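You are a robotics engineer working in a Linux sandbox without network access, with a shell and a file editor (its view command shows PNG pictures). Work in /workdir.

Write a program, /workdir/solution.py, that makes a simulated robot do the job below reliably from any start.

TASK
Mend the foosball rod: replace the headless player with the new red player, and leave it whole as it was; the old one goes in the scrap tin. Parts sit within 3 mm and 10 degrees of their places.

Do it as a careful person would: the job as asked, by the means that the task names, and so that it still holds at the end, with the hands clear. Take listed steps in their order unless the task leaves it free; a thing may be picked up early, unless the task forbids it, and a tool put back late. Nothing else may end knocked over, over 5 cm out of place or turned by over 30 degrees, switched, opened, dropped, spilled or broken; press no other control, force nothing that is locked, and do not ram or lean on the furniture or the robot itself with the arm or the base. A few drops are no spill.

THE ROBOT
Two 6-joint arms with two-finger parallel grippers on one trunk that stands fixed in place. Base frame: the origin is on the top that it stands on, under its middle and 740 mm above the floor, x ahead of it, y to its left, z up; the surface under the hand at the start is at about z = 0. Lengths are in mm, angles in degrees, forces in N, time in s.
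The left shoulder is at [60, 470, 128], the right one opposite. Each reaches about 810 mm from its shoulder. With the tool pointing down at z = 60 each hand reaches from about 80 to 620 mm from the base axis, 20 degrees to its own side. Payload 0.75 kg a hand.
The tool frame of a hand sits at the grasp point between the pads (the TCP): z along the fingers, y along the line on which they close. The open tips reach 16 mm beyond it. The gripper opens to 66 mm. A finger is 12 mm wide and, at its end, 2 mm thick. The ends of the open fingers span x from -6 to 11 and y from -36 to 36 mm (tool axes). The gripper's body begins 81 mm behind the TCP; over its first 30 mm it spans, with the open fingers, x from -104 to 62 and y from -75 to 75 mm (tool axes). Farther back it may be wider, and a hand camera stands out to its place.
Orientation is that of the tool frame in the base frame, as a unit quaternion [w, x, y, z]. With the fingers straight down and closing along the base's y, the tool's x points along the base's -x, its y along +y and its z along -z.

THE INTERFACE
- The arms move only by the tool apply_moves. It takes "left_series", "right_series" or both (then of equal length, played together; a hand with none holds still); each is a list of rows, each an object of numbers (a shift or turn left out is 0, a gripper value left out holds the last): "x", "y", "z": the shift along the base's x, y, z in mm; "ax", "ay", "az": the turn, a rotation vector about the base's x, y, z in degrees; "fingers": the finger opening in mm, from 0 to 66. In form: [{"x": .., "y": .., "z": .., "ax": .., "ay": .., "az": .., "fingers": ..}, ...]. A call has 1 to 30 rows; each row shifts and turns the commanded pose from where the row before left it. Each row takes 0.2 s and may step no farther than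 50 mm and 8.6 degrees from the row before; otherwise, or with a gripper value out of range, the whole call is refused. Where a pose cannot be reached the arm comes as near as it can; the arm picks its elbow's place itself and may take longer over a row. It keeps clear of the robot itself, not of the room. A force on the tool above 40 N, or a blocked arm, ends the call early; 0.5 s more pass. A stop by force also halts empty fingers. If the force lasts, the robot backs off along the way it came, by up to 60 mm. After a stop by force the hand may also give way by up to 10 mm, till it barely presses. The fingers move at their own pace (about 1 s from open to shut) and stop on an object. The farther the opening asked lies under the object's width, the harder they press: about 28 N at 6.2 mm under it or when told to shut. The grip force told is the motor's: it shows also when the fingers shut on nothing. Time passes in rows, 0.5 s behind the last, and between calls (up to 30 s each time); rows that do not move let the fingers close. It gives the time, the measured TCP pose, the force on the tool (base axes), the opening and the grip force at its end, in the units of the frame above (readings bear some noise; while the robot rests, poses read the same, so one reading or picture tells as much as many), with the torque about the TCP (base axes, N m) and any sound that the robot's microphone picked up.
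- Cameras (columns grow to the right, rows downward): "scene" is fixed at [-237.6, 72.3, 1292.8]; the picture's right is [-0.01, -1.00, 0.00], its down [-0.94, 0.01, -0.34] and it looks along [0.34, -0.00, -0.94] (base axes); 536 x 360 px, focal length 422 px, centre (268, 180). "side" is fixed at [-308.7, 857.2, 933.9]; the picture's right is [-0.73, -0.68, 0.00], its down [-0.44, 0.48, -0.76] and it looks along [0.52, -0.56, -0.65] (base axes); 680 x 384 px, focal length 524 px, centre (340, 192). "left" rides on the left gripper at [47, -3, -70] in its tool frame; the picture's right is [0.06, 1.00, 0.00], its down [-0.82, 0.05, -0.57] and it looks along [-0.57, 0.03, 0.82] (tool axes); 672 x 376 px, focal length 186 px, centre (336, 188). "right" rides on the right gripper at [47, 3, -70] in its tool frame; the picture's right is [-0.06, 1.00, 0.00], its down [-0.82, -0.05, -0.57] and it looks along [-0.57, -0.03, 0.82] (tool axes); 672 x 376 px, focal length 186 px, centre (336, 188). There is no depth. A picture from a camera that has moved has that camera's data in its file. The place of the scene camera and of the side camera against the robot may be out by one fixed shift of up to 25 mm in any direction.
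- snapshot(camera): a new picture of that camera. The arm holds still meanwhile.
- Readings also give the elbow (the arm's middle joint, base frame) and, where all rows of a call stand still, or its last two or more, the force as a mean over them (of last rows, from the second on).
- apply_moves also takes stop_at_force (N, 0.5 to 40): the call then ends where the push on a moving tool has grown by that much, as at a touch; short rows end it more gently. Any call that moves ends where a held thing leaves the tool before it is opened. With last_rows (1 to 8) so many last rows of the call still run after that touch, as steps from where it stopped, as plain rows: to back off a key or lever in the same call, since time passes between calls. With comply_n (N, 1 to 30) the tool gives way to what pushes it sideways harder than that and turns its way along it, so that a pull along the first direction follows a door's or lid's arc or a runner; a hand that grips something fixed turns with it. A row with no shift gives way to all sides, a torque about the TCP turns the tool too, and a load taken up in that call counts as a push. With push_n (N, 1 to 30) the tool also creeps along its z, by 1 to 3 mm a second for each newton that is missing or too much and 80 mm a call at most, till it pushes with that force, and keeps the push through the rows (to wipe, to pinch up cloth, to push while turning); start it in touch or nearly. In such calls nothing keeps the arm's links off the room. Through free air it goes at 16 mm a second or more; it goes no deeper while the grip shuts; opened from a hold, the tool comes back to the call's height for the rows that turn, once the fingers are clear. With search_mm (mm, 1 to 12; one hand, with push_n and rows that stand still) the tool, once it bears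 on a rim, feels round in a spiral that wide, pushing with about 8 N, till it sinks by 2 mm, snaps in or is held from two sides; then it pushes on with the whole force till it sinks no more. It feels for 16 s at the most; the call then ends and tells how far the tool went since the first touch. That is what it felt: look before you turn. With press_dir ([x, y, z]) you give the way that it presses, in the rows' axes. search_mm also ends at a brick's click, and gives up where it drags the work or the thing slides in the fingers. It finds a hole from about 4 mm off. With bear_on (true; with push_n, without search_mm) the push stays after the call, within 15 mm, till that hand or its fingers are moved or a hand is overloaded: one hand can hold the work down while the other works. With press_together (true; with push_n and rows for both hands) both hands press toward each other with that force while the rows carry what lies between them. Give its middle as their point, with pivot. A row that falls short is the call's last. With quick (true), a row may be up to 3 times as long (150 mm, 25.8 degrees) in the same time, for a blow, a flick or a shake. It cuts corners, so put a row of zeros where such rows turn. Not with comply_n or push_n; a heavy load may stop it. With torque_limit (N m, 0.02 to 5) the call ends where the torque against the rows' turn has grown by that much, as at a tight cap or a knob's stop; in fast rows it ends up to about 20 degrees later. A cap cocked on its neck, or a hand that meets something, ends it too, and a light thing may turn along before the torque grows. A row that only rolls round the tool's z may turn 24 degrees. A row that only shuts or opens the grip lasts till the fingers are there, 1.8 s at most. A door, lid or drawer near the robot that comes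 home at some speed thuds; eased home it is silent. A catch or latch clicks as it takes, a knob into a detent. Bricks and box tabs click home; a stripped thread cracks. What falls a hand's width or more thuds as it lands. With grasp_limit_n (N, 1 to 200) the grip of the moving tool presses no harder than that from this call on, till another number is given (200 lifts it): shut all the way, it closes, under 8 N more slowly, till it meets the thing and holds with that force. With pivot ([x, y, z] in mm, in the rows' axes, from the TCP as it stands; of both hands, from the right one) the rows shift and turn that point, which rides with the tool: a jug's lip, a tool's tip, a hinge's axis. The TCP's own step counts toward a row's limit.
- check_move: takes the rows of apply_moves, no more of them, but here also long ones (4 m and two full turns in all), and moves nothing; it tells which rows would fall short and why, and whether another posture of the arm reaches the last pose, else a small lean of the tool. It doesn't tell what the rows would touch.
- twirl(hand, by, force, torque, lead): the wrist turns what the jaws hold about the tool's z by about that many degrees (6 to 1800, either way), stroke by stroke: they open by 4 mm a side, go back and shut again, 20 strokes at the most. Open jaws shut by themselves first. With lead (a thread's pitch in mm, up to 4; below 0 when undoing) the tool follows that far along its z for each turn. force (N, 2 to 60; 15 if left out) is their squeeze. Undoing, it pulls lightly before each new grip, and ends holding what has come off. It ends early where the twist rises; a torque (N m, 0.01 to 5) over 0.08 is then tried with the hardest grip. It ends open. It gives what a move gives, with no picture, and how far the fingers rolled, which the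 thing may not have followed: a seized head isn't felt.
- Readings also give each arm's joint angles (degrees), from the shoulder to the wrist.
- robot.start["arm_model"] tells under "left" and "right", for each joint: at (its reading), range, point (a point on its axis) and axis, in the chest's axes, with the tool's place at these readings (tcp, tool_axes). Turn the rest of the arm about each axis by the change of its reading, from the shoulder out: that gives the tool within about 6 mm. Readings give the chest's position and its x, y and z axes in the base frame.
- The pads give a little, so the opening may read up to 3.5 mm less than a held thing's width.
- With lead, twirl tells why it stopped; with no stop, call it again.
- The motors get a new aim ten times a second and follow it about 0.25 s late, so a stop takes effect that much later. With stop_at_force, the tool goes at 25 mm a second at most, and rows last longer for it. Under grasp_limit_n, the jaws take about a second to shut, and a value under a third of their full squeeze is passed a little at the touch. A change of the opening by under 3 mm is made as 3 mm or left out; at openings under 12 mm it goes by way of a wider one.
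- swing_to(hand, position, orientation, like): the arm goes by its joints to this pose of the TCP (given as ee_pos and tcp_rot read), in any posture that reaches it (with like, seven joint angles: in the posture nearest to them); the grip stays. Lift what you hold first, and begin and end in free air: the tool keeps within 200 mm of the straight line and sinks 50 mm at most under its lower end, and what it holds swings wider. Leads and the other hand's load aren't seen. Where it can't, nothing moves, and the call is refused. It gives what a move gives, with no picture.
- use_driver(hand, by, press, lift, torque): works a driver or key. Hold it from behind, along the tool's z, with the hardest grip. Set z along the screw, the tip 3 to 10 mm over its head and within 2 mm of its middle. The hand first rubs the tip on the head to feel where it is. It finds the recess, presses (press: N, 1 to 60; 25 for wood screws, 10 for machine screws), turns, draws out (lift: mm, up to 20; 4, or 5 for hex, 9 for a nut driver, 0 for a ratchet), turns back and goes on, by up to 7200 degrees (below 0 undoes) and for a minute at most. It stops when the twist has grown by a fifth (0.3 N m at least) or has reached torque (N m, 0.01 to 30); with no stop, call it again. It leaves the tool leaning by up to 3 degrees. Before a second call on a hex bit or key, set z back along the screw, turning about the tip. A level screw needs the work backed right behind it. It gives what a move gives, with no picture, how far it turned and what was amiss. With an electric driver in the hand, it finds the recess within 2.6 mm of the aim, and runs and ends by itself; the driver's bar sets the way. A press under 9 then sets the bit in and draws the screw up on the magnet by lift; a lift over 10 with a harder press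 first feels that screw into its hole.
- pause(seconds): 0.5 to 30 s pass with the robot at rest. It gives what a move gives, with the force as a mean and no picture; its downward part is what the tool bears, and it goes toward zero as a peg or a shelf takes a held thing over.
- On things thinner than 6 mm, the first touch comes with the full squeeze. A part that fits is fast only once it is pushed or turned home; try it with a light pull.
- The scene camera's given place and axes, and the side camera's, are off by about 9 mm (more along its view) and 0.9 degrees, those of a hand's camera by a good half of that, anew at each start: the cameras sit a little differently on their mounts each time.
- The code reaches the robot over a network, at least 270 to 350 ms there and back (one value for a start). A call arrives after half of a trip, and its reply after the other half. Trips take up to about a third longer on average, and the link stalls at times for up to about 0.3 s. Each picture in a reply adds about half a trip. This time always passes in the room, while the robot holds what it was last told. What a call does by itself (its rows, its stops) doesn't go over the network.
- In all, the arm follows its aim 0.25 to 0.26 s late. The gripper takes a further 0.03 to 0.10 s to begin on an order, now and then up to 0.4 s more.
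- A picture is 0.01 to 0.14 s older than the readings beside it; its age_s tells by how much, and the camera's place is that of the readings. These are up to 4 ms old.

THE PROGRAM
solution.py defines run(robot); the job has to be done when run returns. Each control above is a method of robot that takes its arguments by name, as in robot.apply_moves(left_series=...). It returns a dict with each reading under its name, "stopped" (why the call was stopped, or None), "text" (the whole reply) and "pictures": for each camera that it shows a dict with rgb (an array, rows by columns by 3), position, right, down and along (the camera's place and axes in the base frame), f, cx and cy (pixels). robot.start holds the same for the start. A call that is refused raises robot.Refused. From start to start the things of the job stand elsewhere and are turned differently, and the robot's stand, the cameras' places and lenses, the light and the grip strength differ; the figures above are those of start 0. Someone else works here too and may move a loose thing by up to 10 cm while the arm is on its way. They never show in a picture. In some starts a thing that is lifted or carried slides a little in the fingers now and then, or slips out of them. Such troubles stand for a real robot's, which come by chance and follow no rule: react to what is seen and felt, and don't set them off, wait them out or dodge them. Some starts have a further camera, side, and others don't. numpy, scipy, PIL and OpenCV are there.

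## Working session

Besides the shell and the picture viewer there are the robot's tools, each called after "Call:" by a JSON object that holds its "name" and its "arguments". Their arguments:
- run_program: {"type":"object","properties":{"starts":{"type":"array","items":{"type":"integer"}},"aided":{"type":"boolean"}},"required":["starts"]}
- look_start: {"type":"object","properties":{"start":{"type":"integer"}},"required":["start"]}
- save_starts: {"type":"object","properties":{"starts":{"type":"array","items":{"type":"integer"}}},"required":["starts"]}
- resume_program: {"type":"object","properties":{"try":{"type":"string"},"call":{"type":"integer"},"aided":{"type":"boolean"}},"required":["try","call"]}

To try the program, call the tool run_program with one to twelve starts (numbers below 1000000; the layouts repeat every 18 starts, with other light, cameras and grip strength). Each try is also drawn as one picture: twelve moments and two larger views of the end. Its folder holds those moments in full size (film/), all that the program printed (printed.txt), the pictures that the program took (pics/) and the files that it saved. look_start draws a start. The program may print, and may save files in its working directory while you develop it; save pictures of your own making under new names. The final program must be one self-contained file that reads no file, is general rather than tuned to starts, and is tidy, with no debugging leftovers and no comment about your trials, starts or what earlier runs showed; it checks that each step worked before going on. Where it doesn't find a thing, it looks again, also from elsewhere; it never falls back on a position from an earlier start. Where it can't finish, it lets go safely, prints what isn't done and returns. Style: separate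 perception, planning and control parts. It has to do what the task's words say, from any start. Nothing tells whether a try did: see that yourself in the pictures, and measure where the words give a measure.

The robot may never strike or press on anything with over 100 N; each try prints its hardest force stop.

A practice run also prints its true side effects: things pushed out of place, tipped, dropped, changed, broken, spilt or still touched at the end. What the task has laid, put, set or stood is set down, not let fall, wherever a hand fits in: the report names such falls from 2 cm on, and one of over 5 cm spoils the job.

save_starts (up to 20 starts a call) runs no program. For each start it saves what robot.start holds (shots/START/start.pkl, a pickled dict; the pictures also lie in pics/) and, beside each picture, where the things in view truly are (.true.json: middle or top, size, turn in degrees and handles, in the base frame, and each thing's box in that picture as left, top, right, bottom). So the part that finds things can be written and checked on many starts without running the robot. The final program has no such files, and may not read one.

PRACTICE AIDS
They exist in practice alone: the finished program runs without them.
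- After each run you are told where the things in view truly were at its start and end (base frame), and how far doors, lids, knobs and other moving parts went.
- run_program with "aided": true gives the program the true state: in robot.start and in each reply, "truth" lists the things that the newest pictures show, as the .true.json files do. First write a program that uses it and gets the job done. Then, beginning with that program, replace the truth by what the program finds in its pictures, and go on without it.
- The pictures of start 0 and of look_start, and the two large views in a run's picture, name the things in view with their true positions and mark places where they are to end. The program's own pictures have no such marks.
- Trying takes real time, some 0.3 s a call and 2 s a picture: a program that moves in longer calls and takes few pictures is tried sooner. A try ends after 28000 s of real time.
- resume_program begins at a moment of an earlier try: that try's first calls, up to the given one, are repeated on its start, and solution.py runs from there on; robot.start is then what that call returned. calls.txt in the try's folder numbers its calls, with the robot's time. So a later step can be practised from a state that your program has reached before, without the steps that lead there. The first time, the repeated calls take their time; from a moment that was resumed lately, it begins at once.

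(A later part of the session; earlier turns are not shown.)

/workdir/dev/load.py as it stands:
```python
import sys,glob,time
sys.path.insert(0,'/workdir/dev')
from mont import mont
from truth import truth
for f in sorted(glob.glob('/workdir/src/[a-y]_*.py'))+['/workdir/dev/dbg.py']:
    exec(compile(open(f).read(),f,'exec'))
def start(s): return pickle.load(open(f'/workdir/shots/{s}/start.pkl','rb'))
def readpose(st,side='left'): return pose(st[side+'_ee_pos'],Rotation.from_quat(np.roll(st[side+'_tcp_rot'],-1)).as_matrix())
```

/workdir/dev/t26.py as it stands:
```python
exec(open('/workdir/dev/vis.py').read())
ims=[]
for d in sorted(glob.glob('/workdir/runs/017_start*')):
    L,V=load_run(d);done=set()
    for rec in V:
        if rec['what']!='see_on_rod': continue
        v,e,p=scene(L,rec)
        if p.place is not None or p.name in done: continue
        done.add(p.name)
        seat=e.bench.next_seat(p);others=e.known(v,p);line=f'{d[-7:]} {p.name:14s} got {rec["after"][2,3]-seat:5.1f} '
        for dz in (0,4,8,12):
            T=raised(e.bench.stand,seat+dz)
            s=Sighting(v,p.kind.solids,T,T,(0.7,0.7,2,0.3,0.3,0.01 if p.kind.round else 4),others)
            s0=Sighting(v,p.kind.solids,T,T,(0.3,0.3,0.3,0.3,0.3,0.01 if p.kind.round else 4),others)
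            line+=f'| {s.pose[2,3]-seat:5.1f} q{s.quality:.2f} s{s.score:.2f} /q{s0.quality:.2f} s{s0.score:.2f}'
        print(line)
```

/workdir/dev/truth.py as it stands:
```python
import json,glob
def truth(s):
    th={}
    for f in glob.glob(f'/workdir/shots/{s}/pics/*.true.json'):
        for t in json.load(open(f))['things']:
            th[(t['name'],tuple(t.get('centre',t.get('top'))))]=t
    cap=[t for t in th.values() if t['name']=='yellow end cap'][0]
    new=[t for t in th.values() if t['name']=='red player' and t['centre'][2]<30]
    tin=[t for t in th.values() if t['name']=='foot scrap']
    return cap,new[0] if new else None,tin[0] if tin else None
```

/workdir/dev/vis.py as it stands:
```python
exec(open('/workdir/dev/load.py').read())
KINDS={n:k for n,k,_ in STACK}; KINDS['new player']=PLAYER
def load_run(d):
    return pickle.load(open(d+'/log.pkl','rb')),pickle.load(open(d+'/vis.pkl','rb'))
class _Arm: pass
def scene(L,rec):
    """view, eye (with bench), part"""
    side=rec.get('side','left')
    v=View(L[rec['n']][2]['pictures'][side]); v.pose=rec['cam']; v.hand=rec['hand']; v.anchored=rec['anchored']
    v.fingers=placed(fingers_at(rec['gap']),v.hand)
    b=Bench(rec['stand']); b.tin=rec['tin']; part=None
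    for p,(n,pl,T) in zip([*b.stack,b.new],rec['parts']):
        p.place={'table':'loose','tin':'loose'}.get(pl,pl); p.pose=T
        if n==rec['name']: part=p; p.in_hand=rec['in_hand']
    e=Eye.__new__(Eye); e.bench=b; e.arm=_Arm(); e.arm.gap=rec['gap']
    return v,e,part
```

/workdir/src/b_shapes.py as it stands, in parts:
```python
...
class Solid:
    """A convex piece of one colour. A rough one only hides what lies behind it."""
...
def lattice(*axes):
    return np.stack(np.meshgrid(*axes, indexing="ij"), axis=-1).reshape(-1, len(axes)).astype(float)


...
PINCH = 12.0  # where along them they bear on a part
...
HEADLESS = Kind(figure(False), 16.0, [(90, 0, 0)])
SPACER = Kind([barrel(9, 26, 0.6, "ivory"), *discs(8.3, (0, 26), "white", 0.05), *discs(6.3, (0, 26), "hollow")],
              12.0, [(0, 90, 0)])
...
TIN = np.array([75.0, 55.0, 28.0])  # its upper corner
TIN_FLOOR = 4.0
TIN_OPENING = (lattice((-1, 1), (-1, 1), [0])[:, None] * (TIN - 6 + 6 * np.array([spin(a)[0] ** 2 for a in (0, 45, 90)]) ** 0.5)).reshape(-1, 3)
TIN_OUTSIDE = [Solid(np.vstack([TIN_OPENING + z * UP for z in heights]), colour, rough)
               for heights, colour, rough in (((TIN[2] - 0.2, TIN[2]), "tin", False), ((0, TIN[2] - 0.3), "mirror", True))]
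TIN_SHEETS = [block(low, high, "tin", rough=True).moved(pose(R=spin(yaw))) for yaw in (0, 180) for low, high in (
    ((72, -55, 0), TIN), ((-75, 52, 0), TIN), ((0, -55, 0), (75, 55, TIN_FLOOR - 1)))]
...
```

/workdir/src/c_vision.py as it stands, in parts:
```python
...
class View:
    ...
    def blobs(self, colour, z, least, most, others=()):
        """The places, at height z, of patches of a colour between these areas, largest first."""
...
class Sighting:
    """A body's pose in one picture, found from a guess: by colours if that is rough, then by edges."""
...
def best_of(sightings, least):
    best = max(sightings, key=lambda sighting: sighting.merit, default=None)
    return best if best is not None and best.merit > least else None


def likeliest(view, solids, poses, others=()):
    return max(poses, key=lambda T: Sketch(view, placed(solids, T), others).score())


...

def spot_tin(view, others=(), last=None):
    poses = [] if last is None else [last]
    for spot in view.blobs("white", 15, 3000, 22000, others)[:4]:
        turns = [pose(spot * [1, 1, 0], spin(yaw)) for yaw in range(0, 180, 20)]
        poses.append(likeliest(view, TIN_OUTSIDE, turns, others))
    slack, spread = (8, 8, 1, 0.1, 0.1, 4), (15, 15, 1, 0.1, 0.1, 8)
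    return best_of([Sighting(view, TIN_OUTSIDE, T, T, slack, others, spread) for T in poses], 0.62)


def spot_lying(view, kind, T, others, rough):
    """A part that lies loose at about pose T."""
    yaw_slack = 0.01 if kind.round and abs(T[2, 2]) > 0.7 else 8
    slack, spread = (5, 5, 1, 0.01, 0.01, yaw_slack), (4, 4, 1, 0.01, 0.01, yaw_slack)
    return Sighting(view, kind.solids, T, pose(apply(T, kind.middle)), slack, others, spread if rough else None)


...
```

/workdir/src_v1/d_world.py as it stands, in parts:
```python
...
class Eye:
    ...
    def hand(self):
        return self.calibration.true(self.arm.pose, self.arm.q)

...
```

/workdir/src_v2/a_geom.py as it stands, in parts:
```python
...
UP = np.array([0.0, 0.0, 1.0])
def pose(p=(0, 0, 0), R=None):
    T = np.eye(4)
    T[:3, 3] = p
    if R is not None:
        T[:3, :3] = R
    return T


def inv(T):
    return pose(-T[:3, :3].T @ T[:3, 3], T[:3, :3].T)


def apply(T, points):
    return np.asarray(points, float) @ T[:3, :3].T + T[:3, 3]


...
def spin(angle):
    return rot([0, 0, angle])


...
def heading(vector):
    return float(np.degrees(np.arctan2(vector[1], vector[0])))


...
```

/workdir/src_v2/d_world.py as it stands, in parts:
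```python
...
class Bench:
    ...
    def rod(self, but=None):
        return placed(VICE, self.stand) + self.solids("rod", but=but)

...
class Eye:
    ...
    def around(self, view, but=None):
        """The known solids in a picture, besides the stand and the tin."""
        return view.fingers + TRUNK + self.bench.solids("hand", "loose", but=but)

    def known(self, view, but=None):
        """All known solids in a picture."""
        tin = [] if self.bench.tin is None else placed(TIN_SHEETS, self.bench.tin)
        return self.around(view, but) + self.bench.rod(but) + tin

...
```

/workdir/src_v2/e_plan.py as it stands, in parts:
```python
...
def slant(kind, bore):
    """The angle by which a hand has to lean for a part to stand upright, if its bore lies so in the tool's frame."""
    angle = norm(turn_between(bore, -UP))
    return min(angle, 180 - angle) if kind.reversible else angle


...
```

```bash
cd /workdir; sed -i 's/\*discs(6.3, (0, 26), "hollow")/*discs(6.0, (0, 26), "hollow")/' src/b_shapes.py
cat > dev/t31.py <<'E'
exec(open('/workdir/dev/vis.py').read())
for d in sorted(glob.glob('/workdir/runs/017_start*')):
    L,V=load_run(d);n=0;last=None
    for rec in V:
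        if rec['name']=='upper spacer' and rec['what']=='see_held' and n<8:
            v,e,p=scene(L,rec);n+=1
            old=inv(v.hand)@rec['after']
            kind, others, guess = p.kind, e.known(v, p), v.hand @ p.in_hand
            frame = pose(apply(v.hand, PINCH * UP), v.hand[:3, :3])
            s=Sighting(v,kind.solids,guess,frame,(1.0, 0.7, 1.2, 0.2, 1.2, 0.01),others)
            H=inv(v.hand)@s.pose
            print(d[-7:],rec['n'],f'z {s.pose[2,3]:5.0f} old',old[:3,3],f'{slant(kind,old[:3,2]):.1f} new',H[:3,3],f'{slant(kind,H[:3,2]):.1f} q{s.quality:.2f} b{s.body:.2f} m{s.merit:.2f}')
E
export OMP_NUM_THREADS=1 OPENBLAS_NUM_THREADS=1; python3 dev/t31.py; python3 dev/t26.py
```

```text
_start0 68 z   158 old [-0.25 -0.46 22.79] 0.3 new [-0.2  -0.52 22.36] 0.1 q0.74 b0.80 m0.78
_start0 70 z   264 old [-0.1  -0.63 21.88] 0.9 new [-0.21 -0.6  21.73] 0.8 q0.81 b0.90 m0.85
_start0 72 z    54 old [-0.23 -0.55 22.56] 0.5 new [-0.29 -0.51 22.3 ] 0.3 q0.77 b0.93 m0.88
_start0 166 z     1 old [ 2.08 -0.75 23.47] 0.3 new [ 1.97 -0.68 23.68] 0.0 q0.92 b0.97 m0.95
_start0 168 z    56 old [ 2.14 -0.75 23.68] 0.4 new [ 1.95 -0.73 23.69] 0.6 q0.89 b0.96 m0.94
_start0 170 z   267 old [ 2.16 -0.78 23.48] 0.7 new [ 1.95 -0.73 23.78] 0.1 q0.79 b0.93 m0.88
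_start0 177 z   231 old [ 2.12 -0.76 23.82] 0.6 new [ 1.88 -0.69 24.13] 0.1 q0.76 b0.93 m0.87
_start0 189 z   160 old [-0.41 -0.67 30.94] 0.1 new [-0.46 -0.54 30.68] 0.1 q0.78 b0.80 m0.79
_start1 67 z   158 old [ 0.55 -0.02 24.18] 0.1 new [ 0.82 -0.11 23.27] 0.5 q0.77 b0.69 m0.72
_start1 69 z   263 old [ 0.47 -0.1  23.45] 0.4 new [ 0.32 -0.12 23.57] 0.1 q0.74 b0.92 m0.86
_start1 71 z    56 old [ 0.79 -0.06 23.16] 0.8 new [ 0.65 -0.12 23.12] 0.0 q0.83 b0.95 m0.91
_start1 184 z     2 old [ 0.62 -0.33 23.77] 0.2 new [ 0.55 -0.29 23.64] 0.3 q0.69 b0.93 m0.85
_start1 186 z    55 old [ 0.47 -0.31 24.09] 0.3 new [ 0.29 -0.2  24.09] 0.1 q0.86 b0.94 m0.91
_start1 188 z   265 old [ 0.14 -0.21 24.2 ] 0.4 new [ 0.13 -0.04 24.04] 0.1 q0.72 b0.87 m0.82
_start1 195 z   232 old [ 0.12 -0.21 24.5 ] 0.6 new [ 0.   -0.09 24.33] 0.4 q0.70 b0.87 m0.81
_start1 208 z   160 old [-0.32 -0.15 26.19] 0.2 new [-0.41 -0.08 26.01] 0.1 q0.80 b0.67 m0.71
start10 68 z   158 old [-0.4  -0.25 23.76] 0.4 new [-0.25 -0.23 23.05] 0.4 q0.75 b0.73 m0.73
start10 70 z   262 old [-0.65 -0.38 23.38] 0.8 new [-0.51 -0.25 23.09] 0.6 q0.76 b0.92 m0.86
start10 72 z    58 old [-0.3  -0.31 22.84] 1.5 new [-0.34 -0.25 22.84] 1.0 q0.84 b0.92 m0.89
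start11 67 z   158 old [-1.75 -0.09 21.41] 0.1 new [-1.53 -0.11 20.62] 0.3 q0.71 b0.72 m0.72
start11 69 z   262 old [-1.9  -0.13 20.58] 0.6 new [-1.93 -0.11 20.6 ] 0.3 q0.67 b0.92 m0.82
start11 71 z    57 old [-1.75 -0.29 20.23] 1.1 new [-1.84 -0.37 20.22] 0.8 q0.60 b0.86 m0.77
start12 67 z   157 old [-1.09  0.29 23.53] 0.2 new [-0.55  0.1  22.56] 0.1 q0.53 b0.76 m0.68
start12 69 z   264 old [-0.45 -0.02 22.24] 1.2 new [-0.39 -0.11 21.95] 1.4 q0.80 b0.93 m0.87
start12 71 z    54 old [-0.28  0.04 22.16] 2.0 new [-0.18 -0.04 21.71] 1.5 q0.67 b0.79 m0.75
_start2 69 z   159 old [ 1.74 -0.04 26.17] 0.5 new [ 1.64 -0.02 26.1 ] 0.5 q0.78 b0.67 m0.71
_start2 71 z   263 old [ 1.7  -0.03 26.36] 0.7 new [ 1.84 -0.01 25.58] 1.4 q0.82 b0.90 m0.86
_start2 73 z    53 old [ 1.66  0.   26.73] 1.1 new [ 1.6  -0.02 26.54] 0.7 q0.79 b0.92 m0.88
_start2 189 z     1 old [-0.54 -0.03 23.83] 0.5 new [-0.46  0.05 23.5 ] 0.3 q0.85 b0.92 m0.90
_start2 191 z    56 old [-0.48 -0.04 23.88] 0.9 new [-0.59  0.04 23.8 ] 0.2 q0.83 b0.92 m0.89
_start2 193 z   266 old [-0.67  0.14 24.14] 1.4 new [-0.63  0.11 23.72] 1.5 q0.71 b0.86 m0.81
_start2 200 z   233 old [-0.79  0.07 24.39] 1.9 new [-0.76  0.05 24.07] 1.9 q0.70 b0.86 m0.81
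_start3 67 z   158 old [-1.9   0.27 23.21] 0.1 new [-0.85 -0.05 22.16] 0.2 q0.75 b0.78 m0.76
_start3 69 z   263 old [-1.15  0.03 23.02] 0.6 new [-1.22  0.01 22.84] 0.2 q0.67 b0.93 m0.83
_start3 71 z    55 old [-0.77 -0.04 22.22] 1.3 new [-0.88 -0.08 22.19] 0.5 q0.90 b0.93 m0.92
_start4 70 z   158 old [-0.8   0.19 23.76] 0.0 new [-0.92  0.2  23.6 ] 0.3 q0.75 b0.73 m0.73
_start4 72 z   261 old [-1.1   0.18 24.02] 0.3 new [-1.2   0.16 23.92] 0.2 q0.62 b0.91 m0.80
_start4 74 z    52 old [-1.13  0.22 24.24] 0.9 new [-1.29  0.19 24.27] 0.2 q0.74 b0.89 m0.84
_start4 166 z     1 old [ 0.49  0.21 23.5 ] 0.2 new [ 0.37  0.15 23.51] 0.2 q0.84 b0.95 m0.91
_start4 168 z    57 old [ 0.37  0.19 23.88] 0.3 new [ 0.31  0.16 23.63] 0.5 q0.89 b0.96 m0.93
_start4 170 z   263 old [ 0.17  0.25 24.32] 0.6 new [ 0.27  0.24 23.53] 1.0 q0.74 b0.88 m0.83
_start4 177 z   236 old [ 0.13  0.26 24.49] 1.0 new [ 0.18  0.26 23.93] 1.2 q0.73 b0.88 m0.83
_start4 179 z   266 old [ 0.12  0.28 24.63] 1.4 new [ 0.16  0.28 23.97] 1.6 q0.75 b0.88 m0.83
_start5 77 z   159 old [ 1.32  0.09 27.5 ] 0.2 new [ 1.19  0.13 27.48] 0.4 q0.70 b0.70 m0.70
_start5 79 z   263 old [ 1.06 -0.06 27.  ] 0.7 new [ 1.05 -0.04 26.58] 0.6 q0.81 b0.91 m0.86
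_start5 81 z    54 old [ 1.12 -0.   27.07] 1.1 new [ 1.23  0.07 26.73] 0.7 q0.83 b0.92 m0.89
_start5 210 z     2 old [ 0.41 -0.02 23.74] 0.2 new [ 0.6  -0.03 23.45] 0.0 q0.76 b0.92 m0.87
_start5 212 z    55 old [ 0.49  0.03 23.84] 0.7 new [ 0.43 -0.07 23.54] 0.0 q0.82 b0.91 m0.88
_start5 214 z   267 old [ 0.37 -0.07 24.14] 0.8 new [ 0.37  0.05 24.14] 0.3 q0.70 b0.90 m0.83
_start5 219 z   263 old [ 0.37 -0.05 24.21] 1.1 new [ 0.2  -0.05 24.54] 0.2 q0.67 b0.90 m0.83
_start5 226 z   232 old [ 0.29  0.   24.26] 1.4 new [ 0.39  0.12 24.41] 0.7 q0.71 b0.89 m0.83
_start6 68 z   157 old [-1.76  0.68 23.02] 0.1 new [-1.37  0.48 21.94] 0.1 q0.79 b0.72 m0.75
_start6 70 z   263 old [-1.84  0.58 22.93] 0.5 new [-1.69  0.51 22.32] 0.1 q0.69 b0.92 m0.84
_start6 72 z    58 old [-16.2    0.35  24.52] 27.9 new [-1.66  0.37 21.67] 0.8 q0.59 b0.71 m0.67
_start8 70 z   157 old [-1.33  0.24 24.66] 0.2 new [-0.87  0.31 24.1 ] 0.4 q0.77 b0.75 m0.74
_start8 72 z   261 old [-1.12  0.3  24.58] 0.6 new [-1.    0.25 23.97] 0.4 q0.71 b0.90 m0.82
_start8 74 z    56 old [-18.6    0.02  26.8 ] 31.9 new [-0.9   0.32 23.36] 1.3 q0.72 b0.75 m0.74
_start8 106 z    -0 old [-1.39  0.28 22.99] 0.2 new [-1.47  0.2  22.96] 0.2 q0.89 b0.95 m0.92
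_start8 108 z    56 old [-1.3   0.37 22.94] 0.6 new [-1.61  0.29 23.29] 0.3 q0.85 b0.95 m0.91
_start8 110 z    53 old [-22.31   0.14  29.07] 33.8 new [-1.42  0.16 22.72] 0.7 q0.66 b0.77 m0.73
_start9 69 z   158 old [ 1.63 -0.14 23.04] 0.1 new [ 1.83 -0.15 22.24] 0.4 q0.72 b0.67 m0.68
_start9 71 z   262 old [ 1.65 -0.25 22.22] 0.7 new [ 1.43 -0.14 22.72] 0.3 q0.68 b0.92 m0.82
_start9 73 z    55 old [ 1.68 -0.29 22.28] 1.0 new [ 1.56 -0.22 22.25] 0.4 q0.83 b0.90 m0.87
_start9 188 z     1 old [ 0.71 -0.36 22.15] 0.3 new [ 0.67 -0.33 22.22] 0.2 q0.76 b0.95 m0.88
_start9 190 z    55 old [ 0.72 -0.42 22.23] 0.5 new [ 0.58 -0.34 22.27] 0.0 q0.80 b0.92 m0.88
_start9 192 z   266 old [ 0.64 -0.33 22.28] 0.5 new [ 0.56 -0.17 22.18] 0.3 q0.73 b0.89 m0.84
_start9 199 z   232 old [ 0.64 -0.33 22.59] 0.5 new [ 0.55 -0.23 22.53] 0.4 q0.72 b0.90 m0.84
_start0 new player     got   0.2 |   0.2 q0.88 s0.92 /q0.88 s0.92|   4.5 q0.86 s0.89 /q0.86 s0.89|   6.4 q0.85 s0.87 /q0.85 s0.85|   9.8 q0.83 s0.84 /q0.78 s0.82
_start0 upper spacer   got   9.9 |   1.3 q0.73 s0.82 /q0.77 s0.73|   4.6 q0.81 s0.85 /q0.81 s0.82|   7.5 q0.78 s0.86 /q0.79 s0.86|  10.2 q0.81 s0.86 /q0.71 s0.84
_start1 new player     got   1.0 |   1.0 q0.79 s0.92 /q0.78 s0.92|   4.1 q0.77 s0.90 /q0.78 s0.90|   7.7 q0.72 s0.87 /q0.72 s0.86|  10.9 q0.71 s0.84 /q0.69 s0.83
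_start1 upper spacer   got   4.5 |   0.4 q0.71 s0.83 /q0.67 s0.82|   3.2 q0.77 s0.87 /q0.76 s0.89|   6.3 q0.72 s0.89 /q0.67 s0.83|   8.9 q0.76 s0.88 /q0.34 s0.76
start11 new player     got  -0.4 |  -0.4 q0.88 s0.92 /q0.88 s0.91|   4.0 q0.86 s0.89 /q0.86 s0.89|   6.0 q0.86 s0.87 /q0.83 s0.85|   9.6 q0.80 s0.84 /q0.81 s0.82
_start2 new player     got  -0.3 |  -0.3 q0.89 s0.92 /q0.87 s0.92|   3.9 q0.87 s0.89 /q0.87 s0.89|   5.7 q0.89 s0.87 /q0.84 s0.86|   9.2 q0.81 s0.84 /q0.79 s0.82
_start2 upper spacer   got  -0.2 |   0.4 q0.77 s0.86 /q0.79 s0.87|   3.2 q0.82 s0.87 /q0.79 s0.84|   5.8 q0.83 s0.86 /q0.48 s0.76|   8.5 q0.81 s0.84 /q0.34 s0.71
_start2 top player     got   0.3 |   0.3 q0.93 s0.90 /q0.91 s0.91|   1.1 q0.89 s0.89 /q0.80 s0.84|   1.7 q0.89 s0.88 /q0.62 s0.79|   2.5 q0.89 s0.87 /q0.52 s0.75
_start2 upper buffer   got  -0.8 |  -0.8 q0.96 s0.92 /q0.98 s0.91|   0.1 q0.99 s0.91 /q0.58 s0.85|   1.3 q1.00 s0.89 /q0.24 s0.76|   3.2 q1.00 s0.86 /q0.24 s0.69
_start2 end cap        got   0.0 |   0.0 q0.97 s0.99 /q0.97 s0.99|   0.7 q0.97 s0.99 /q0.59 s0.94|   1.3 q0.98 s0.99 /q0.29 s0.84|   2.4 q0.97 s0.97 /q0.18 s0.73
_start4 new player     got   0.5 |   0.5 q0.93 s0.92 /q0.91 s0.92|   3.0 q0.88 s0.91 /q0.85 s0.90|   6.4 q0.85 s0.87 /q0.88 s0.86|   9.3 q0.87 s0.85 /q0.83 s0.83
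_start4 upper spacer   got   0.2 |   0.2 q0.72 s0.93 /q0.73 s0.92|   3.6 q0.79 s0.91 /q0.77 s0.88|   6.4 q0.80 s0.89 /q0.52 s0.78|   9.2 q0.82 s0.87 /q0.37 s0.72
_start4 top player     got   0.0 |   0.0 q0.91 s0.92 /q0.91 s0.92|   0.9 q0.87 s0.90 /q0.74 s0.85|   1.5 q0.86 s0.89 /q0.65 s0.78|   2.2 q0.87 s0.88 /q0.44 s0.75
_start4 upper buffer   got  -0.5 |  -0.5 q0.93 s0.90 /q0.93 s0.89|   0.5 q0.95 s0.88 /q0.65 s0.83|   1.7 q0.95 s0.86 /q0.40 s0.77|   3.9 q0.81 s0.83 /q0.27 s0.71
_start4 end cap        got   1.1 |   1.1 q0.97 s0.99 /q0.97 s0.99|   1.8 q0.98 s0.99 /q0.98 s0.98|   2.6 q0.97 s0.99 /q0.50 s0.91|   3.6 q0.95 s0.98 /q0.22 s0.79
_start5 new player     got   0.3 |   0.3 q0.83 s0.89 /q0.84 s0.89|   4.4 q0.81 s0.86 /q0.82 s0.87|   7.1 q0.80 s0.84 /q0.81 s0.83|  10.6 q0.76 s0.82 /q0.74 s0.81
_start5 upper spacer   got  -0.2 |  -0.2 q0.74 s0.89 /q0.69 s0.90|   2.9 q0.81 s0.90 /q0.69 s0.89|   5.7 q0.80 s0.89 /q0.36 s0.80|   8.5 q0.75 s0.88 /q0.25 s0.74
_start5 top player     got   0.1 |   0.1 q0.85 s0.88 /q0.86 s0.89|   1.4 q0.83 s0.87 /q0.72 s0.84|   2.8 q0.77 s0.85 /q0.63 s0.80|   7.1 q0.64 s0.81 /q0.57 s0.76
_start5 upper buffer   got  -0.9 |  -0.9 q0.89 s0.82 /q0.90 s0.81|   0.5 q0.90 s0.80 /q0.46 s0.75|   2.4 q0.94 s0.78 /q0.24 s0.69|   5.6 q0.63 s0.73 /q0.22 s0.63
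_start5 end cap        got   0.0 |   0.0 q0.98 s0.99 /q0.98 s0.99|   1.0 q0.98 s0.99 /q0.70 s0.96|   1.9 q0.98 s0.99 /q0.24 s0.84|   3.4 q0.96 s0.98 /q0.18 s0.74
_start6 new player     got   0.2 |   0.2 q0.91 s0.91 /q0.89 s0.91|   2.9 q0.91 s0.89 /q0.86 s0.88|   5.6 q0.87 s0.86 /q0.83 s0.84|  10.5 q0.84 s0.82 /q0.79 s0.82
_start9 new player     got   0.5 |   0.5 q0.81 s0.91 /q0.83 s0.92|   3.8 q0.81 s0.89 /q0.80 s0.89|   6.6 q0.81 s0.87 /q0.75 s0.85|  10.7 q0.72 s0.83 /q0.72 s0.82
_start9 upper spacer   got  -0.1 |  -0.0 q0.83 s0.89 /q0.79 s0.89|   3.0 q0.84 s0.89 /q0.78 s0.87|   5.9 q0.83 s0.88 /q0.39 s0.80|   8.8 q0.80 s0.86 /q0.35 s0.75
_start9 top player     got  -0.1 |  -0.1 q0.88 s0.91 /q0.88 s0.90|   1.1 q0.85 s0.88 /q0.76 s0.84|   2.1 q0.83 s0.86 /q0.63 s0.81|   4.2 q0.79 s0.84 /q0.49 s0.77
_start9 upper buffer   got  -1.2 |  -1.2 q0.98 s0.85 /q0.98 s0.82|   0.2 q0.96 s0.83 /q0.49 s0.78|   2.1 q1.00 s0.80 /q0.28 s0.71|   5.5 q0.62 s0.76 /q0.19 s0.64
_start9 end cap        got   1.0 |   1.0 q0.96 s0.99 /q0.98 s0.99|   1.9 q0.95 s0.99 /q0.90 s0.98|   2.8 q0.93 s0.99 /q0.30 s0.88|   3.9 q0.95 s0.98 /q0.18 s0.77
```

```bash
cd /workdir; python3 - <<'E'
def sub(f,a,b,n=1):
    s=open(f).read(); assert s.count(a)>=1,(f,a); assert n==0 or s.count(a)==n,(f,a,s.count(a)); open(f,'w').write(s.replace(a,b))
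B,C,D='src/b_shapes.py','src/c_vision.py','src/d_world.py'
s=open(B).read()
a=s.index('TIN_OPENING ='); b=s.index('TIN_SHEETS =')
s=s[:a]+'''TIN_CORNER = TIN[:2] - 6 + [(6, 0), (4.2, 4.2), (0, 6)]
TIN_OUTLINE = (lattice((-1, 1), (-1, 1))[:, None] * TIN_CORNER).reshape(-1, 2)
TIN_OUTSIDE = [Solid([(x, y, z) for x, y in TIN_OUTLINE for z in (TIN[2] - 0.2, TIN[2])], "tin"),
               Solid([(x, y, z) for x, y in TIN_OUTLINE for z in (0, TIN[2] - 0.3)], "mirror", rough=True)]
'''+s[b:]
open(B,'w').write(s)
s=open(C).read()
a=s.index('def spot_tin('); b=s.index('def spot_lying(')
s=s[:a]+'''def follow_tin(view, T, others):
    """The scrap tin at about pose T."""
    return Sighting(view, TIN_OUTSIDE, T, T, (8, 8, 1, 0.1, 0.1, 4), others, (15, 15, 1, 0.1, 0.1, 8))


def spot_tin(view, others):
    """The scrap tin, anywhere in a picture that shows most of it."""
    sightings = []
    for spot in view.blobs("white", 15, 3000, 22000, others)[:4]:
        turns = [pose(spot * [1, 1, 0], spin(yaw)) for yaw in range(0, 180, 20)]
        sightings.append(follow_tin(view, likeliest(view, TIN_OUTSIDE, turns, others), others))
    return best_of([seen for seen in sightings if seen.shown > 0.65], 0.62)


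'''+s[b:]
open(C,'w').write(s)
E
cat > dev/t32.py <<'E'
exec(open('/workdir/dev/vis.py').read())
for d in sorted(glob.glob('/workdir/runs/017_start*')):
    s=int(d.split('start')[1]);cap,new,tin=truth(s)
    L,V=load_run(d);n=0;first=None
    for rec in V:
        if rec['what']=='see_tin':
            v,e,p=scene(L,rec);o=e.around(v)+e.bench.rod()
            c=np.array(tin['centre'])-np.array(cap['centre'])+rec['stand'][:3,3]
            g=spot_tin(v,o)
            f=lambda x:'None' if x is None else f'{(x.pose[:3,3]-c)[:2]} y{heading(x.pose[:3,0])%180:.1f} q{x.quality:.2f} b{x.body:.2f} sc{x.score:.2f} sh{x.shown:.2f} m{x.merit:.2f}'
            if first is None: first=rec['after']
            t=follow_tin(v,first,o) if first is not None else None
            print(s,rec['n'],f'cam z{v.pose[2,3]:.0f} old',None if rec['after'] is None else (rec['after'][:3,3]-c)[:2],'G',f(g),'| T',f(t))
E
export OMP_NUM_THREADS=1 OPENBLAS_NUM_THREADS=1; python3 dev/t32.py
```

```text
Traceback (most recent call last):
  File "/workdir/dev/t32.py", line 8, in <module>
    c=np.array(tin['centre'])-np.array(cap['centre'])+rec['stand'][:3,3]
               ~~~^^^^^^^^^^
KeyError: 'centre'
```

```bash
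cd /workdir; python3 -c "
import sys;sys.path.insert(0,'dev')
from truth import truth
for s in (0,1,10): print(truth(s))"
```

```text
({'name': 'yellow end cap', 'centre': [140.0, 100.0, 238.0], 'size': [21.0, 21.0, 22.0], 'yaw': -90.0, 'tilt': 0, 'foot_top_z': [227.0, 249.0]}, {'name': 'red player', 'centre': [145.0, 238.0, 14.0], 'size': [90.0, 19.0, 28.0], 'yaw': 155.0, 'tilt': 0, 'foot_top_z': [0.0, 28.0], 'box': [138, 0, 151, 4]}, {'name': 'foot scrap', 'top': [190.0, -170.0, 4.0], 'size': [144.0, 104.0], 'yaw': -90.0})
({'name': 'yellow end cap', 'centre': [240.0, 200.0, 238.0], 'size': [21.0, 21.0, 22.0], 'yaw': -90.0, 'tilt': 0, 'foot_top_z': [227.0, 249.0], 'box': [145, 44, 180, 69]}, {'name': 'red player', 'centre': [340.0, 225.0, 14.0], 'size': [90.0, 19.0, 28.0], 'yaw': 74.0, 'tilt': 0, 'foot_top_z': [0.0, 28.0], 'box': [248, 94, 289, 115]}, {'name': 'foot scrap', 'top': [290.0, -70.0, 4.0], 'size': [144.0, 104.0], 'yaw': -90.0})
({'name': 'yellow end cap', 'centre': [140.0, 100.0, 238.0], 'size': [21.0, 21.0, 22.0], 'yaw': -90.0, 'tilt': 0, 'foot_top_z': [227.0, 249.0]}, {'name': 'red player', 'centre': [260.0, 50.0, 14.0], 'size': [90.0, 19.0, 28.0], 'yaw': 36.0, 'tilt': 0, 'foot_top_z': [0.0, 28.0], 'box': [172, 49, 217, 95]}, {'name': 'foot scrap', 'top': [190.0, -170.0, 4.0], 'size': [144.0, 104.0], 'yaw': -90.0})
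```

```bash
cd /workdir; sed -i "s/np.array(tin\['centre'\])/np.array(tin['top'])/" dev/t32.py; export OMP_NUM_THREADS=1 OPENBLAS_NUM_THREADS=1; python3 dev/t32.py
```

```text
0 10 cam z353 old [12.14 -3.7 ] G [ 8.87 -0.31] y92.8 q0.86 b0.98 sc0.97 sh0.98 m0.93 | T [ 9.18 -1.34] y93.1 q0.86 b0.99 sc0.97 sh0.98 m0.94
0 120 cam z242 old [8.45 0.22] G [9.34 0.35] y91.8 q0.91 b1.00 sc1.00 sh0.77 m0.97 | T [9.34 0.36] y91.8 q0.90 b1.00 sc1.00 sh0.77 m0.97
0 122 cam z162 old [9.86 0.57] G None | T [10.13  0.64] y91.6 q0.88 b1.00 sc1.00 sh0.70 m0.96
0 131 cam z203 old [ 8.1  -0.51] G [ 8.1  -0.39] y91.7 q0.90 b0.97 sc0.97 sh0.95 m0.95 | T [ 8.09 -0.39] y91.7 q0.90 b0.97 sc0.97 sh0.95 m0.95
1 10 cam z356 old [ -3.69 -18.84] G [-7.77 -0.8 ] y88.4 q0.94 b0.98 sc0.97 sh0.97 m0.96 | T [-7.55 -1.36] y88.7 q0.83 b0.99 sc0.98 sh0.97 m0.93
1 139 cam z241 old [-6.33 -1.72] G [-6.28 -2.55] y88.7 q0.89 b0.99 sc0.99 sh0.67 m0.96 | T [-6.27 -2.53] y88.7 q0.89 b0.99 sc0.99 sh0.67 m0.96
1 141 cam z167 old [-6.46 -2.8 ] G None | T [-6.47 -2.74] y88.6 q0.82 b0.99 sc0.99 sh0.68 m0.94
1 149 cam z210 old [-7.02 -2.8 ] G [-7.05 -2.68] y88.6 q0.91 b0.98 sc0.97 sh0.93 m0.95 | T [-7.06 -2.68] y88.6 q0.91 b0.98 sc0.97 sh0.93 m0.95
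10 10 cam z365 old [ 1.21 -5.61] G [-2.97 -2.55] y89.4 q0.91 b0.98 sc0.98 sh1.00 m0.96 | T [-2.59 -3.71] y89.6 q0.91 b0.98 sc0.98 sh1.00 m0.96
10 118 cam z237 old [-3.06 -2.  ] G None | T [-3.02 -2.31] y89.4 q0.95 b1.00 sc1.00 sh0.59 m0.98
10 120 cam z165 old [205.3  583.72] G [212.43 592.7 ] y66.2 q0.38 b0.99 sc0.80 sh0.77 m0.66 | T [-2.68 -2.77] y89.4 q1.00 b1.00 sc1.00 sh0.41 m0.00
11 10 cam z353 old [ 14.68 -15.16] G [9.18 0.57] y92.7 q0.96 b0.98 sc0.97 sh0.98 m0.97 | T [9.31 0.09] y92.7 q0.96 b0.98 sc0.97 sh0.98 m0.97
11 126 cam z181 old [11.8  27.41] G None | T [14.27  2.7 ] y92.1 q0.95 b0.99 sc0.99 sh0.87 m0.97
11 128 cam z104 old [12.55 16.98] G [13.95 -6.81] y92.2 q0.74 b0.83 sc0.83 sh0.84 m0.80 | T [13.52  4.56] y92.2 q0.98 b0.99 sc0.96 sh0.94 m0.97
11 132 cam z186 old [13.28 15.76] G None | T [14.02  2.58] y92.2 q0.96 b0.99 sc0.99 sh0.96 m0.98
11 134 cam z110 old [12.2  17.71] G None | T [13.24  4.32] y92.2 q0.98 b0.99 sc0.97 sh0.92 m0.97
11 145 cam z203 old [11.22  0.13] G [11.28  0.34] y92.4 q0.91 b0.98 sc0.98 sh0.96 m0.96 | T [11.29  0.34] y92.4 q0.91 b0.98 sc0.98 sh0.96 m0.96
12 10 cam z351 old [ -2.72 -18.38] G [-7.04 -3.44] y88.6 q0.95 b0.97 sc0.97 sh1.00 m0.96 | T [-6.83 -3.85] y88.8 q0.94 b0.98 sc0.97 sh1.00 m0.96
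12 119 cam z227 old [-6.24 -1.12] G [-5.04  0.21] y88.5 q0.86 b1.00 sc1.00 sh0.69 m0.95 | T [-5.03  0.34] y88.5 q0.87 b1.00 sc1.00 sh0.69 m0.96
12 121 cam z148 old [-5.32 -2.  ] G None | T [-5.08 -1.84] y88.3 q0.85 b0.99 sc0.99 sh0.71 m0.95
12 130 cam z194 old [-7.09 -4.34] G [-7.07 -4.16] y88.4 q0.89 b0.98 sc0.98 sh0.96 m0.95 | T [-7.06 -4.15] y88.4 q0.90 b0.98 sc0.98 sh0.96 m0.95
2 10 cam z350 old [ 1.31 -5.3 ] G [-2.27 -2.29] y90.2 q0.86 b0.98 sc0.97 sh0.99 m0.93 | T [-1.82 -3.87] y90.5 q0.82 b0.98 sc0.97 sh0.99 m0.92
2 120 cam z220 old [-3.46 -1.86] G None | T [-3.45 -1.7 ] y89.5 q0.95 b1.00 sc1.00 sh0.53 m0.98
2 122 cam z146 old [-3.46 -1.86] G None | T [-4.01 -2.4 ] y89.7 q1.00 b1.00 sc1.00 sh0.39 m0.00
2 132 cam z193 old [-2.2  -1.22] G [-2.18 -1.07] y89.5 q0.91 b0.98 sc0.98 sh0.94 m0.96 | T [-2.18 -1.06] y89.5 q0.91 b0.98 sc0.98 sh0.94 m0.96
3 10 cam z357 old [ 1.21 -5.32] G [-3.05 -2.6 ] y89.8 q0.98 b0.99 sc0.98 sh0.99 m0.98 | T [-2.63 -4.  ] y90.1 q1.00 b0.99 sc0.98 sh0.99 m0.99
4 12 cam z350 old [ 8.99 -4.62] G [ 4.55 -1.51] y90.6 q0.93 b0.98 sc0.98 sh1.00 m0.96 | T [ 5.57 -2.61] y91.8 q0.83 b0.98 sc0.97 sh1.00 m0.93
4 119 cam z234 old [ 6.51 -0.43] G [ 6.63 -0.36] y91.2 q0.89 b1.00 sc0.99 sh0.72 m0.96 | T [ 6.64 -0.35] y91.1 q0.89 b1.00 sc0.99 sh0.72 m0.96
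4 121 cam z160 old [ 6.59 -0.57] G [  7.01 -22.26] y91.3 q0.67 b0.77 sc0.74 sh0.66 m0.72 | T [ 6.69 -0.51] y91.1 q0.80 b1.00 sc1.00 sh0.70 m0.93
4 131 cam z200 old [ 5.34 -1.64] G [ 5.34 -1.44] y91.2 q0.92 b0.98 sc0.98 sh0.93 m0.96 | T [ 5.34 -1.43] y91.2 q0.92 b0.98 sc0.98 sh0.93 m0.96
5 10 cam z367 old [ 2.7  -6.11] G [-2.3  -2.22] y89.2 q0.83 b0.97 sc0.96 sh1.00 m0.92 | T [-2.68 -3.25] y89.2 q0.75 b0.97 sc0.96 sh1.00 m0.89
5 159 cam z230 old [-2.54 -3.08] G [-2.32 -3.01] y90.2 q0.88 b0.99 sc0.99 sh0.73 m0.96 | T [-2.3 -3. ] y90.1 q0.88 b0.99 sc0.99 sh0.73 m0.96
5 161 cam z159 old [-2.42 -2.53] G [ -2.27 -25.39] y90.3 q0.60 b0.72 sc0.70 sh0.68 m0.67 | T [-2.28 -2.39] y90.1 q0.87 b1.00 sc1.00 sh0.68 m0.96
5 171 cam z199 old [-1.3  -3.08] G [-1.29 -2.88] y89.8 q0.89 b0.98 sc0.98 sh0.92 m0.95 | T [-1.3  -2.86] y89.8 q0.89 b0.98 sc0.98 sh0.92 m0.95
6 10 cam z365 old [ 7.31 -4.37] G [ 4.62 -2.47] y92.0 q0.78 b0.97 sc0.97 sh1.00 m0.90 | T [ 4.59 -3.18] y92.5 q0.78 b0.98 sc0.97 sh1.00 m0.91
6 120 cam z229 old [ 0.95 -3.22] G [ 0.97 -3.18] y90.8 q0.89 b0.99 sc0.99 sh0.81 m0.96 | T [ 0.98 -3.16] y90.8 q0.90 b0.99 sc0.99 sh0.81 m0.96
6 122 cam z154 old [ 0.53 -3.22] G [  0.94 -26.39] y90.8 q0.63 b0.65 sc0.64 sh0.79 m0.64 | T [ 0.68 -3.16] y90.7 q0.81 b1.00 sc1.00 sh0.73 m0.94
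6 132 cam z200 old [ 2.84 -1.74] G [ 2.81 -1.6 ] y90.7 q0.91 b0.98 sc0.98 sh0.93 m0.96 | T [ 2.81 -1.59] y90.7 q0.91 b0.98 sc0.98 sh0.93 m0.96
8 12 cam z358 old [ 10.09 -10.21] G [ 6.3  -0.38] y91.8 q0.95 b0.98 sc0.98 sh0.99 m0.97 | T [ 6.4  -0.68] y91.9 q0.97 b0.98 sc0.98 sh0.99 m0.97
9 10 cam z360 old [ 2.87 -5.32] G [-0.48 -1.54] y89.8 q0.89 b0.98 sc0.97 sh1.00 m0.94 | T [-0.23 -2.22] y90.3 q0.89 b0.98 sc0.97 sh1.00 m0.95
9 142 cam z241 old [-1.44 -2.91] G [-0.92 -2.82] y90.3 q0.90 b0.99 sc0.99 sh0.76 m0.96 | T [-0.91 -2.8 ] y90.3 q0.89 b0.99 sc0.99 sh0.76 m0.96
9 144 cam z164 old [-1.18 -3.03] G None | T [-1.07 -2.93] y90.2 q0.83 b0.99 sc0.99 sh0.67 m0.94
9 154 cam z205 old [-0.64 -3.55] G [-0.64 -3.41] y90.0 q0.90 b0.97 sc0.97 sh0.95 m0.95 | T [-0.63 -3.4 ] y90.0 q0.90 b0.97 sc0.97 sh0.95 m0.95
```

```bash
cd /workdir; cat dev/t23.py; cat dev/t28b.py; grep -n "out of reach" -m2 runs/017_start12/calls.txt | cut -c1-300; python3 - <<'E'
import pickle
L=pickle.load(open('/workdir/runs/017_start12/log.pkl','rb'))
n=0
for i,(name,k,r) in enumerate(L):
    if 'out of reach' in r.get('text',''):
        print(i,r['stopped'],r['text'][:600]);n+=1
        if n>1:break
print(L[5][2]['text'][:500]); print(L[5][2].keys())
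E
```

```text
exec(open('/workdir/dev/load.py').read())
st=start(0);kins=[Kinematics(st['arm_model'][s],pose(st['chest position'])) for s in ('left','right')]
def G(T):
    yaw = wrap(heading(T[:3, 1]) - 90); z = spin(-yaw) @ T[:3, 2]
    return "(%d %d %d y%d l%d r%d)"%(*T[:3,3],yaw,np.degrees(np.arctan2(z[0], -z[2])),np.degrees(np.arcsin(z[1])))
def grab(p,g):
    H=g.closed(inv(g.pose)@p.pose)
    if p.kind.reversible and H[2,2]>0: H=H@pose(p.kind.height*UP,rot([180,0,0]))
    p.grip,p.in_hand,p.place=g,H,'hand'
def bench_of(s):
    cap,new,tin=truth(s)
    b=Bench(pose([*cap['centre'][:2],0],spin(-90)));b.tin=pose([*tin['top'][:2],0],spin(-90));b.bare[:]=True
    b.new.pose=pose([*new['centre'][:2],0],spin(new['yaw']))@pose([12,0,0]);b.new.place='loose'
    for c,r in (((0,0),70),(tin['top'][:2],100),(new['centre'][:2],45),(cap['centre'][:2],80)):
        b.bare.ravel()[np.linalg.norm(b.cells[:,:2]-c,axis=1)<r]=False
    return b,new
if __name__=='__main__':
  for s in map(int,sys.argv[1:]):
    t=time.time(); b,new=bench_of(s)
    L,R=[Planner(k,b) for k in kins];line='%2d '%s
    for p in b.stack[:2:-1]:
        g=L.grips(p)[0];grab(p,g);T=next(L.parkings(p,L if p.for_rod else R,b.stand[:3,3]))
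        a=raised(g.pose,ROD_TOP+22-p.pose[2,3]);r=L.space(20).route(a,L.kin.solve(a),backed(T@inv(p.in_hand),55))
        p.pose=T;p.place='loose';line+='(%d %d)%d '%(*(T[:2,3]-b.stand[:2,3]),len(r))
    line+='\n   R looks '+' '.join(G(T) if T is not None else '-' for T in [next(R.lookouts([b.stand[:3,3]],(320,290,230,170)))]+[R.lookout(b.stand[:3,3],[R.facing()+t],(z,290,230,170)) for t,z in ((-45,300),(90,320),(45,295),(0,285))])
    g=R.grips(p)[0];grab(p,g);T=R.scrapping(p);line+='\n   R grip '+G(g.pose)+' scrap '+G(T@inv(p.in_hand))+' room %d'%R.space(40).room_down_to(T@inv(p.in_hand))
    p.place='loose';p.pose=T
    gs=L.grips(b.new);line+=' new yaw %d '%new['yaw']+' '.join(G(g.pose)+'r%d c%d'%(L.space(g.gap,but=b.new).room_down_to(g.pose),L.awkwardness(b.new,g)) for g in gs[:2])
    print(line,'%.1fs'%(time.time()-t),flush=True)
exec(open('/workdir/dev/load.py').read())
D=pickle.load(open('/workdir/runs/018_start12/probe.pkl','rb'))
st=start(12);kin=Kinematics(st['arm_model']['left'],pose(st['chest position']))
D=[d for d in D if apart(d[0][:3,3],kin.shoulder)<270]
bad=np.array(['row 4:' in t and 'body' in t.split('row 4:')[1] for *_,t in D]);print(len(D),bad.sum())
res=[]
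for name,boxes in (('palm',PALM),('all',hand_boxes(41)),('body',PALM[:1]),('nocam',PALM[[0,2,4]])):
  for dx in (-20,0,20):
    for zs in ([0],[20],[40],[60],[80],[100],[0,30,60],[20,50,80],[40,70,100]):
        pts=np.array([[60+dx,470,z] for z in zs],float)
        d=np.array([from_boxes(apply(inv(T),pts),boxes).min() for T,*_ in D])
        th=np.arange(40,200,2);err=[((d<t)!=bad).sum() for t in th];k=np.argmin(err)
        res.append((err[k],name,dx,zs,th[k],np.sort(d[bad])[-5:].round(),((d<np.sort(d[bad])[-2])&~bad).sum()))
for r in sorted(res,key=lambda r:r[0])[:8]: print(r)
for r in sorted(res,key=lambda r:r[-1])[:8]: print(r)
def G(T):
    yaw = wrap(heading(T[:3, 1]) - 90); z = spin(-yaw) @ T[:3, 2]
    out=heading(T[:3,3]-kin.shoulder)
    return "r%d az%d z%d relyaw %d l%d"%(apart(T[:3,3],kin.shoulder),out,T[2,3],wrap(yaw-out),np.degrees(np.arctan2(z[0], -z[2])))
L=[(apart(T[:3,3],kin.shoulder),G(T),b,t[t.find('short by'):][:32]) for (T,q,room,t),b in zip(D,bad) if T[2,3]<45 and T[2,2]<-.99 and 140<apart(T[:3,3],kin.shoulder)<205]
for l in sorted(L): print(l[1:])
132 None time_s: 273.1
left_ee_pos: [133.4, 331.5, 70.6]
left_tcp_rot: [0.037, -0.276, 0.96, 0.022]
left_wrist_force: [5.2, -9.7, 1.9]
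left_wrist_torque: [0.33, 0.12, 0.0]
left_finger_gap: 41.1
left_finger_force: 0.0
left_joint angles: [67.7, -29.8, 0.0, 149.4, -5.0, 62.6, 102.1]
left_elbow: [23.0, 559.9, 418.0]
left hand out of reach, approached as far as the arm can: row 12 (row 12: the arm would meet the robot's body; short by 3.0 mm and 0.0 degrees)
right_ee_pos: [305.1, -461.4, 329.7]
right_tcp_rot: [0.002, -0.001, 1.0, -0.03]
right_wrist_force: [1.9, 0.7, -5.4]
right_wrist_torque: [0.02, -0.2, 0.
136 None time_s: 277.7
left_ee_pos: [129.5, 330.4, 48.8]
left_tcp_rot: [0.036, -0.273, 0.961, 0.021]
left_wrist_force: [1.1, 0.6, 7.8]
left_wrist_torque: [0.38, 0.1, -0.03]
left_finger_gap: 41.1
left_finger_force: 0.1
left_joint angles: [68.9, -26.6, 0.0, 152.3, -5.1, 56.4, 103.4]
left_elbow: [31.0, 546.0, 423.0]
left hand out of reach, approached as far as the arm can: row 1 (row 1: the arm would meet the robot's body; short by 4.0 mm and 0.0 degrees)
right_ee_pos: [304.9, -461.6, 330.7]
right_tcp_rot: [0.003, 0.0, 1.0, -0.03]
right_wrist_force: [3.8, 0.7, -2.6]
right_wrist_torque: [-0.01, -0.2, 0.01]
time_s: 19.6
left_ee_pos: [126.4, 107.0, 318.0]
left_tcp_rot: [0.034, 0.015, 0.999, 0.031]
left_wrist_force: [-2.2, 15.3, -12.0]
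left_wrist_torque: [-0.33, -0.14, -0.05]
left_finger_gap: 66.0
left_finger_force: 0.0
left_joint angles: [82.0, 7.0, 0.0, 63.8, -4.6, 112.0, 78.6]
left_elbow: [72.9, 375.0, 419.0]
right_ee_pos: [300.5, -469.8, 325.9]
right_tcp_rot: [-0.003, 0.0, 1.0, -0.001]
right_wrist_force: [0.0, -0.4, -0.2]
right_wrist_torque: [0.0, 0.03, 0.02]
right_finger_gap: 66.0
right_finger_f
dict_keys(['stopped', 'text', 'time_s', 'left_ee_pos', 'left_tcp_rot', 'left_wrist_force', 'left_wrist_torque', 'left_finger_gap', 'left_finger_force', 'left_joint angles', 'left_elbow', 'right_ee_pos', 'right_tcp_rot', 'right_wrist_force', 'right_wrist_torque', 'right_finger_gap', 'right_finger_force', 'right_joint angles', 'right_elbow', "left joints allow a turn about the tool's z of", 'chest position', 'chest axes', 'truth', 'pictures'])
```

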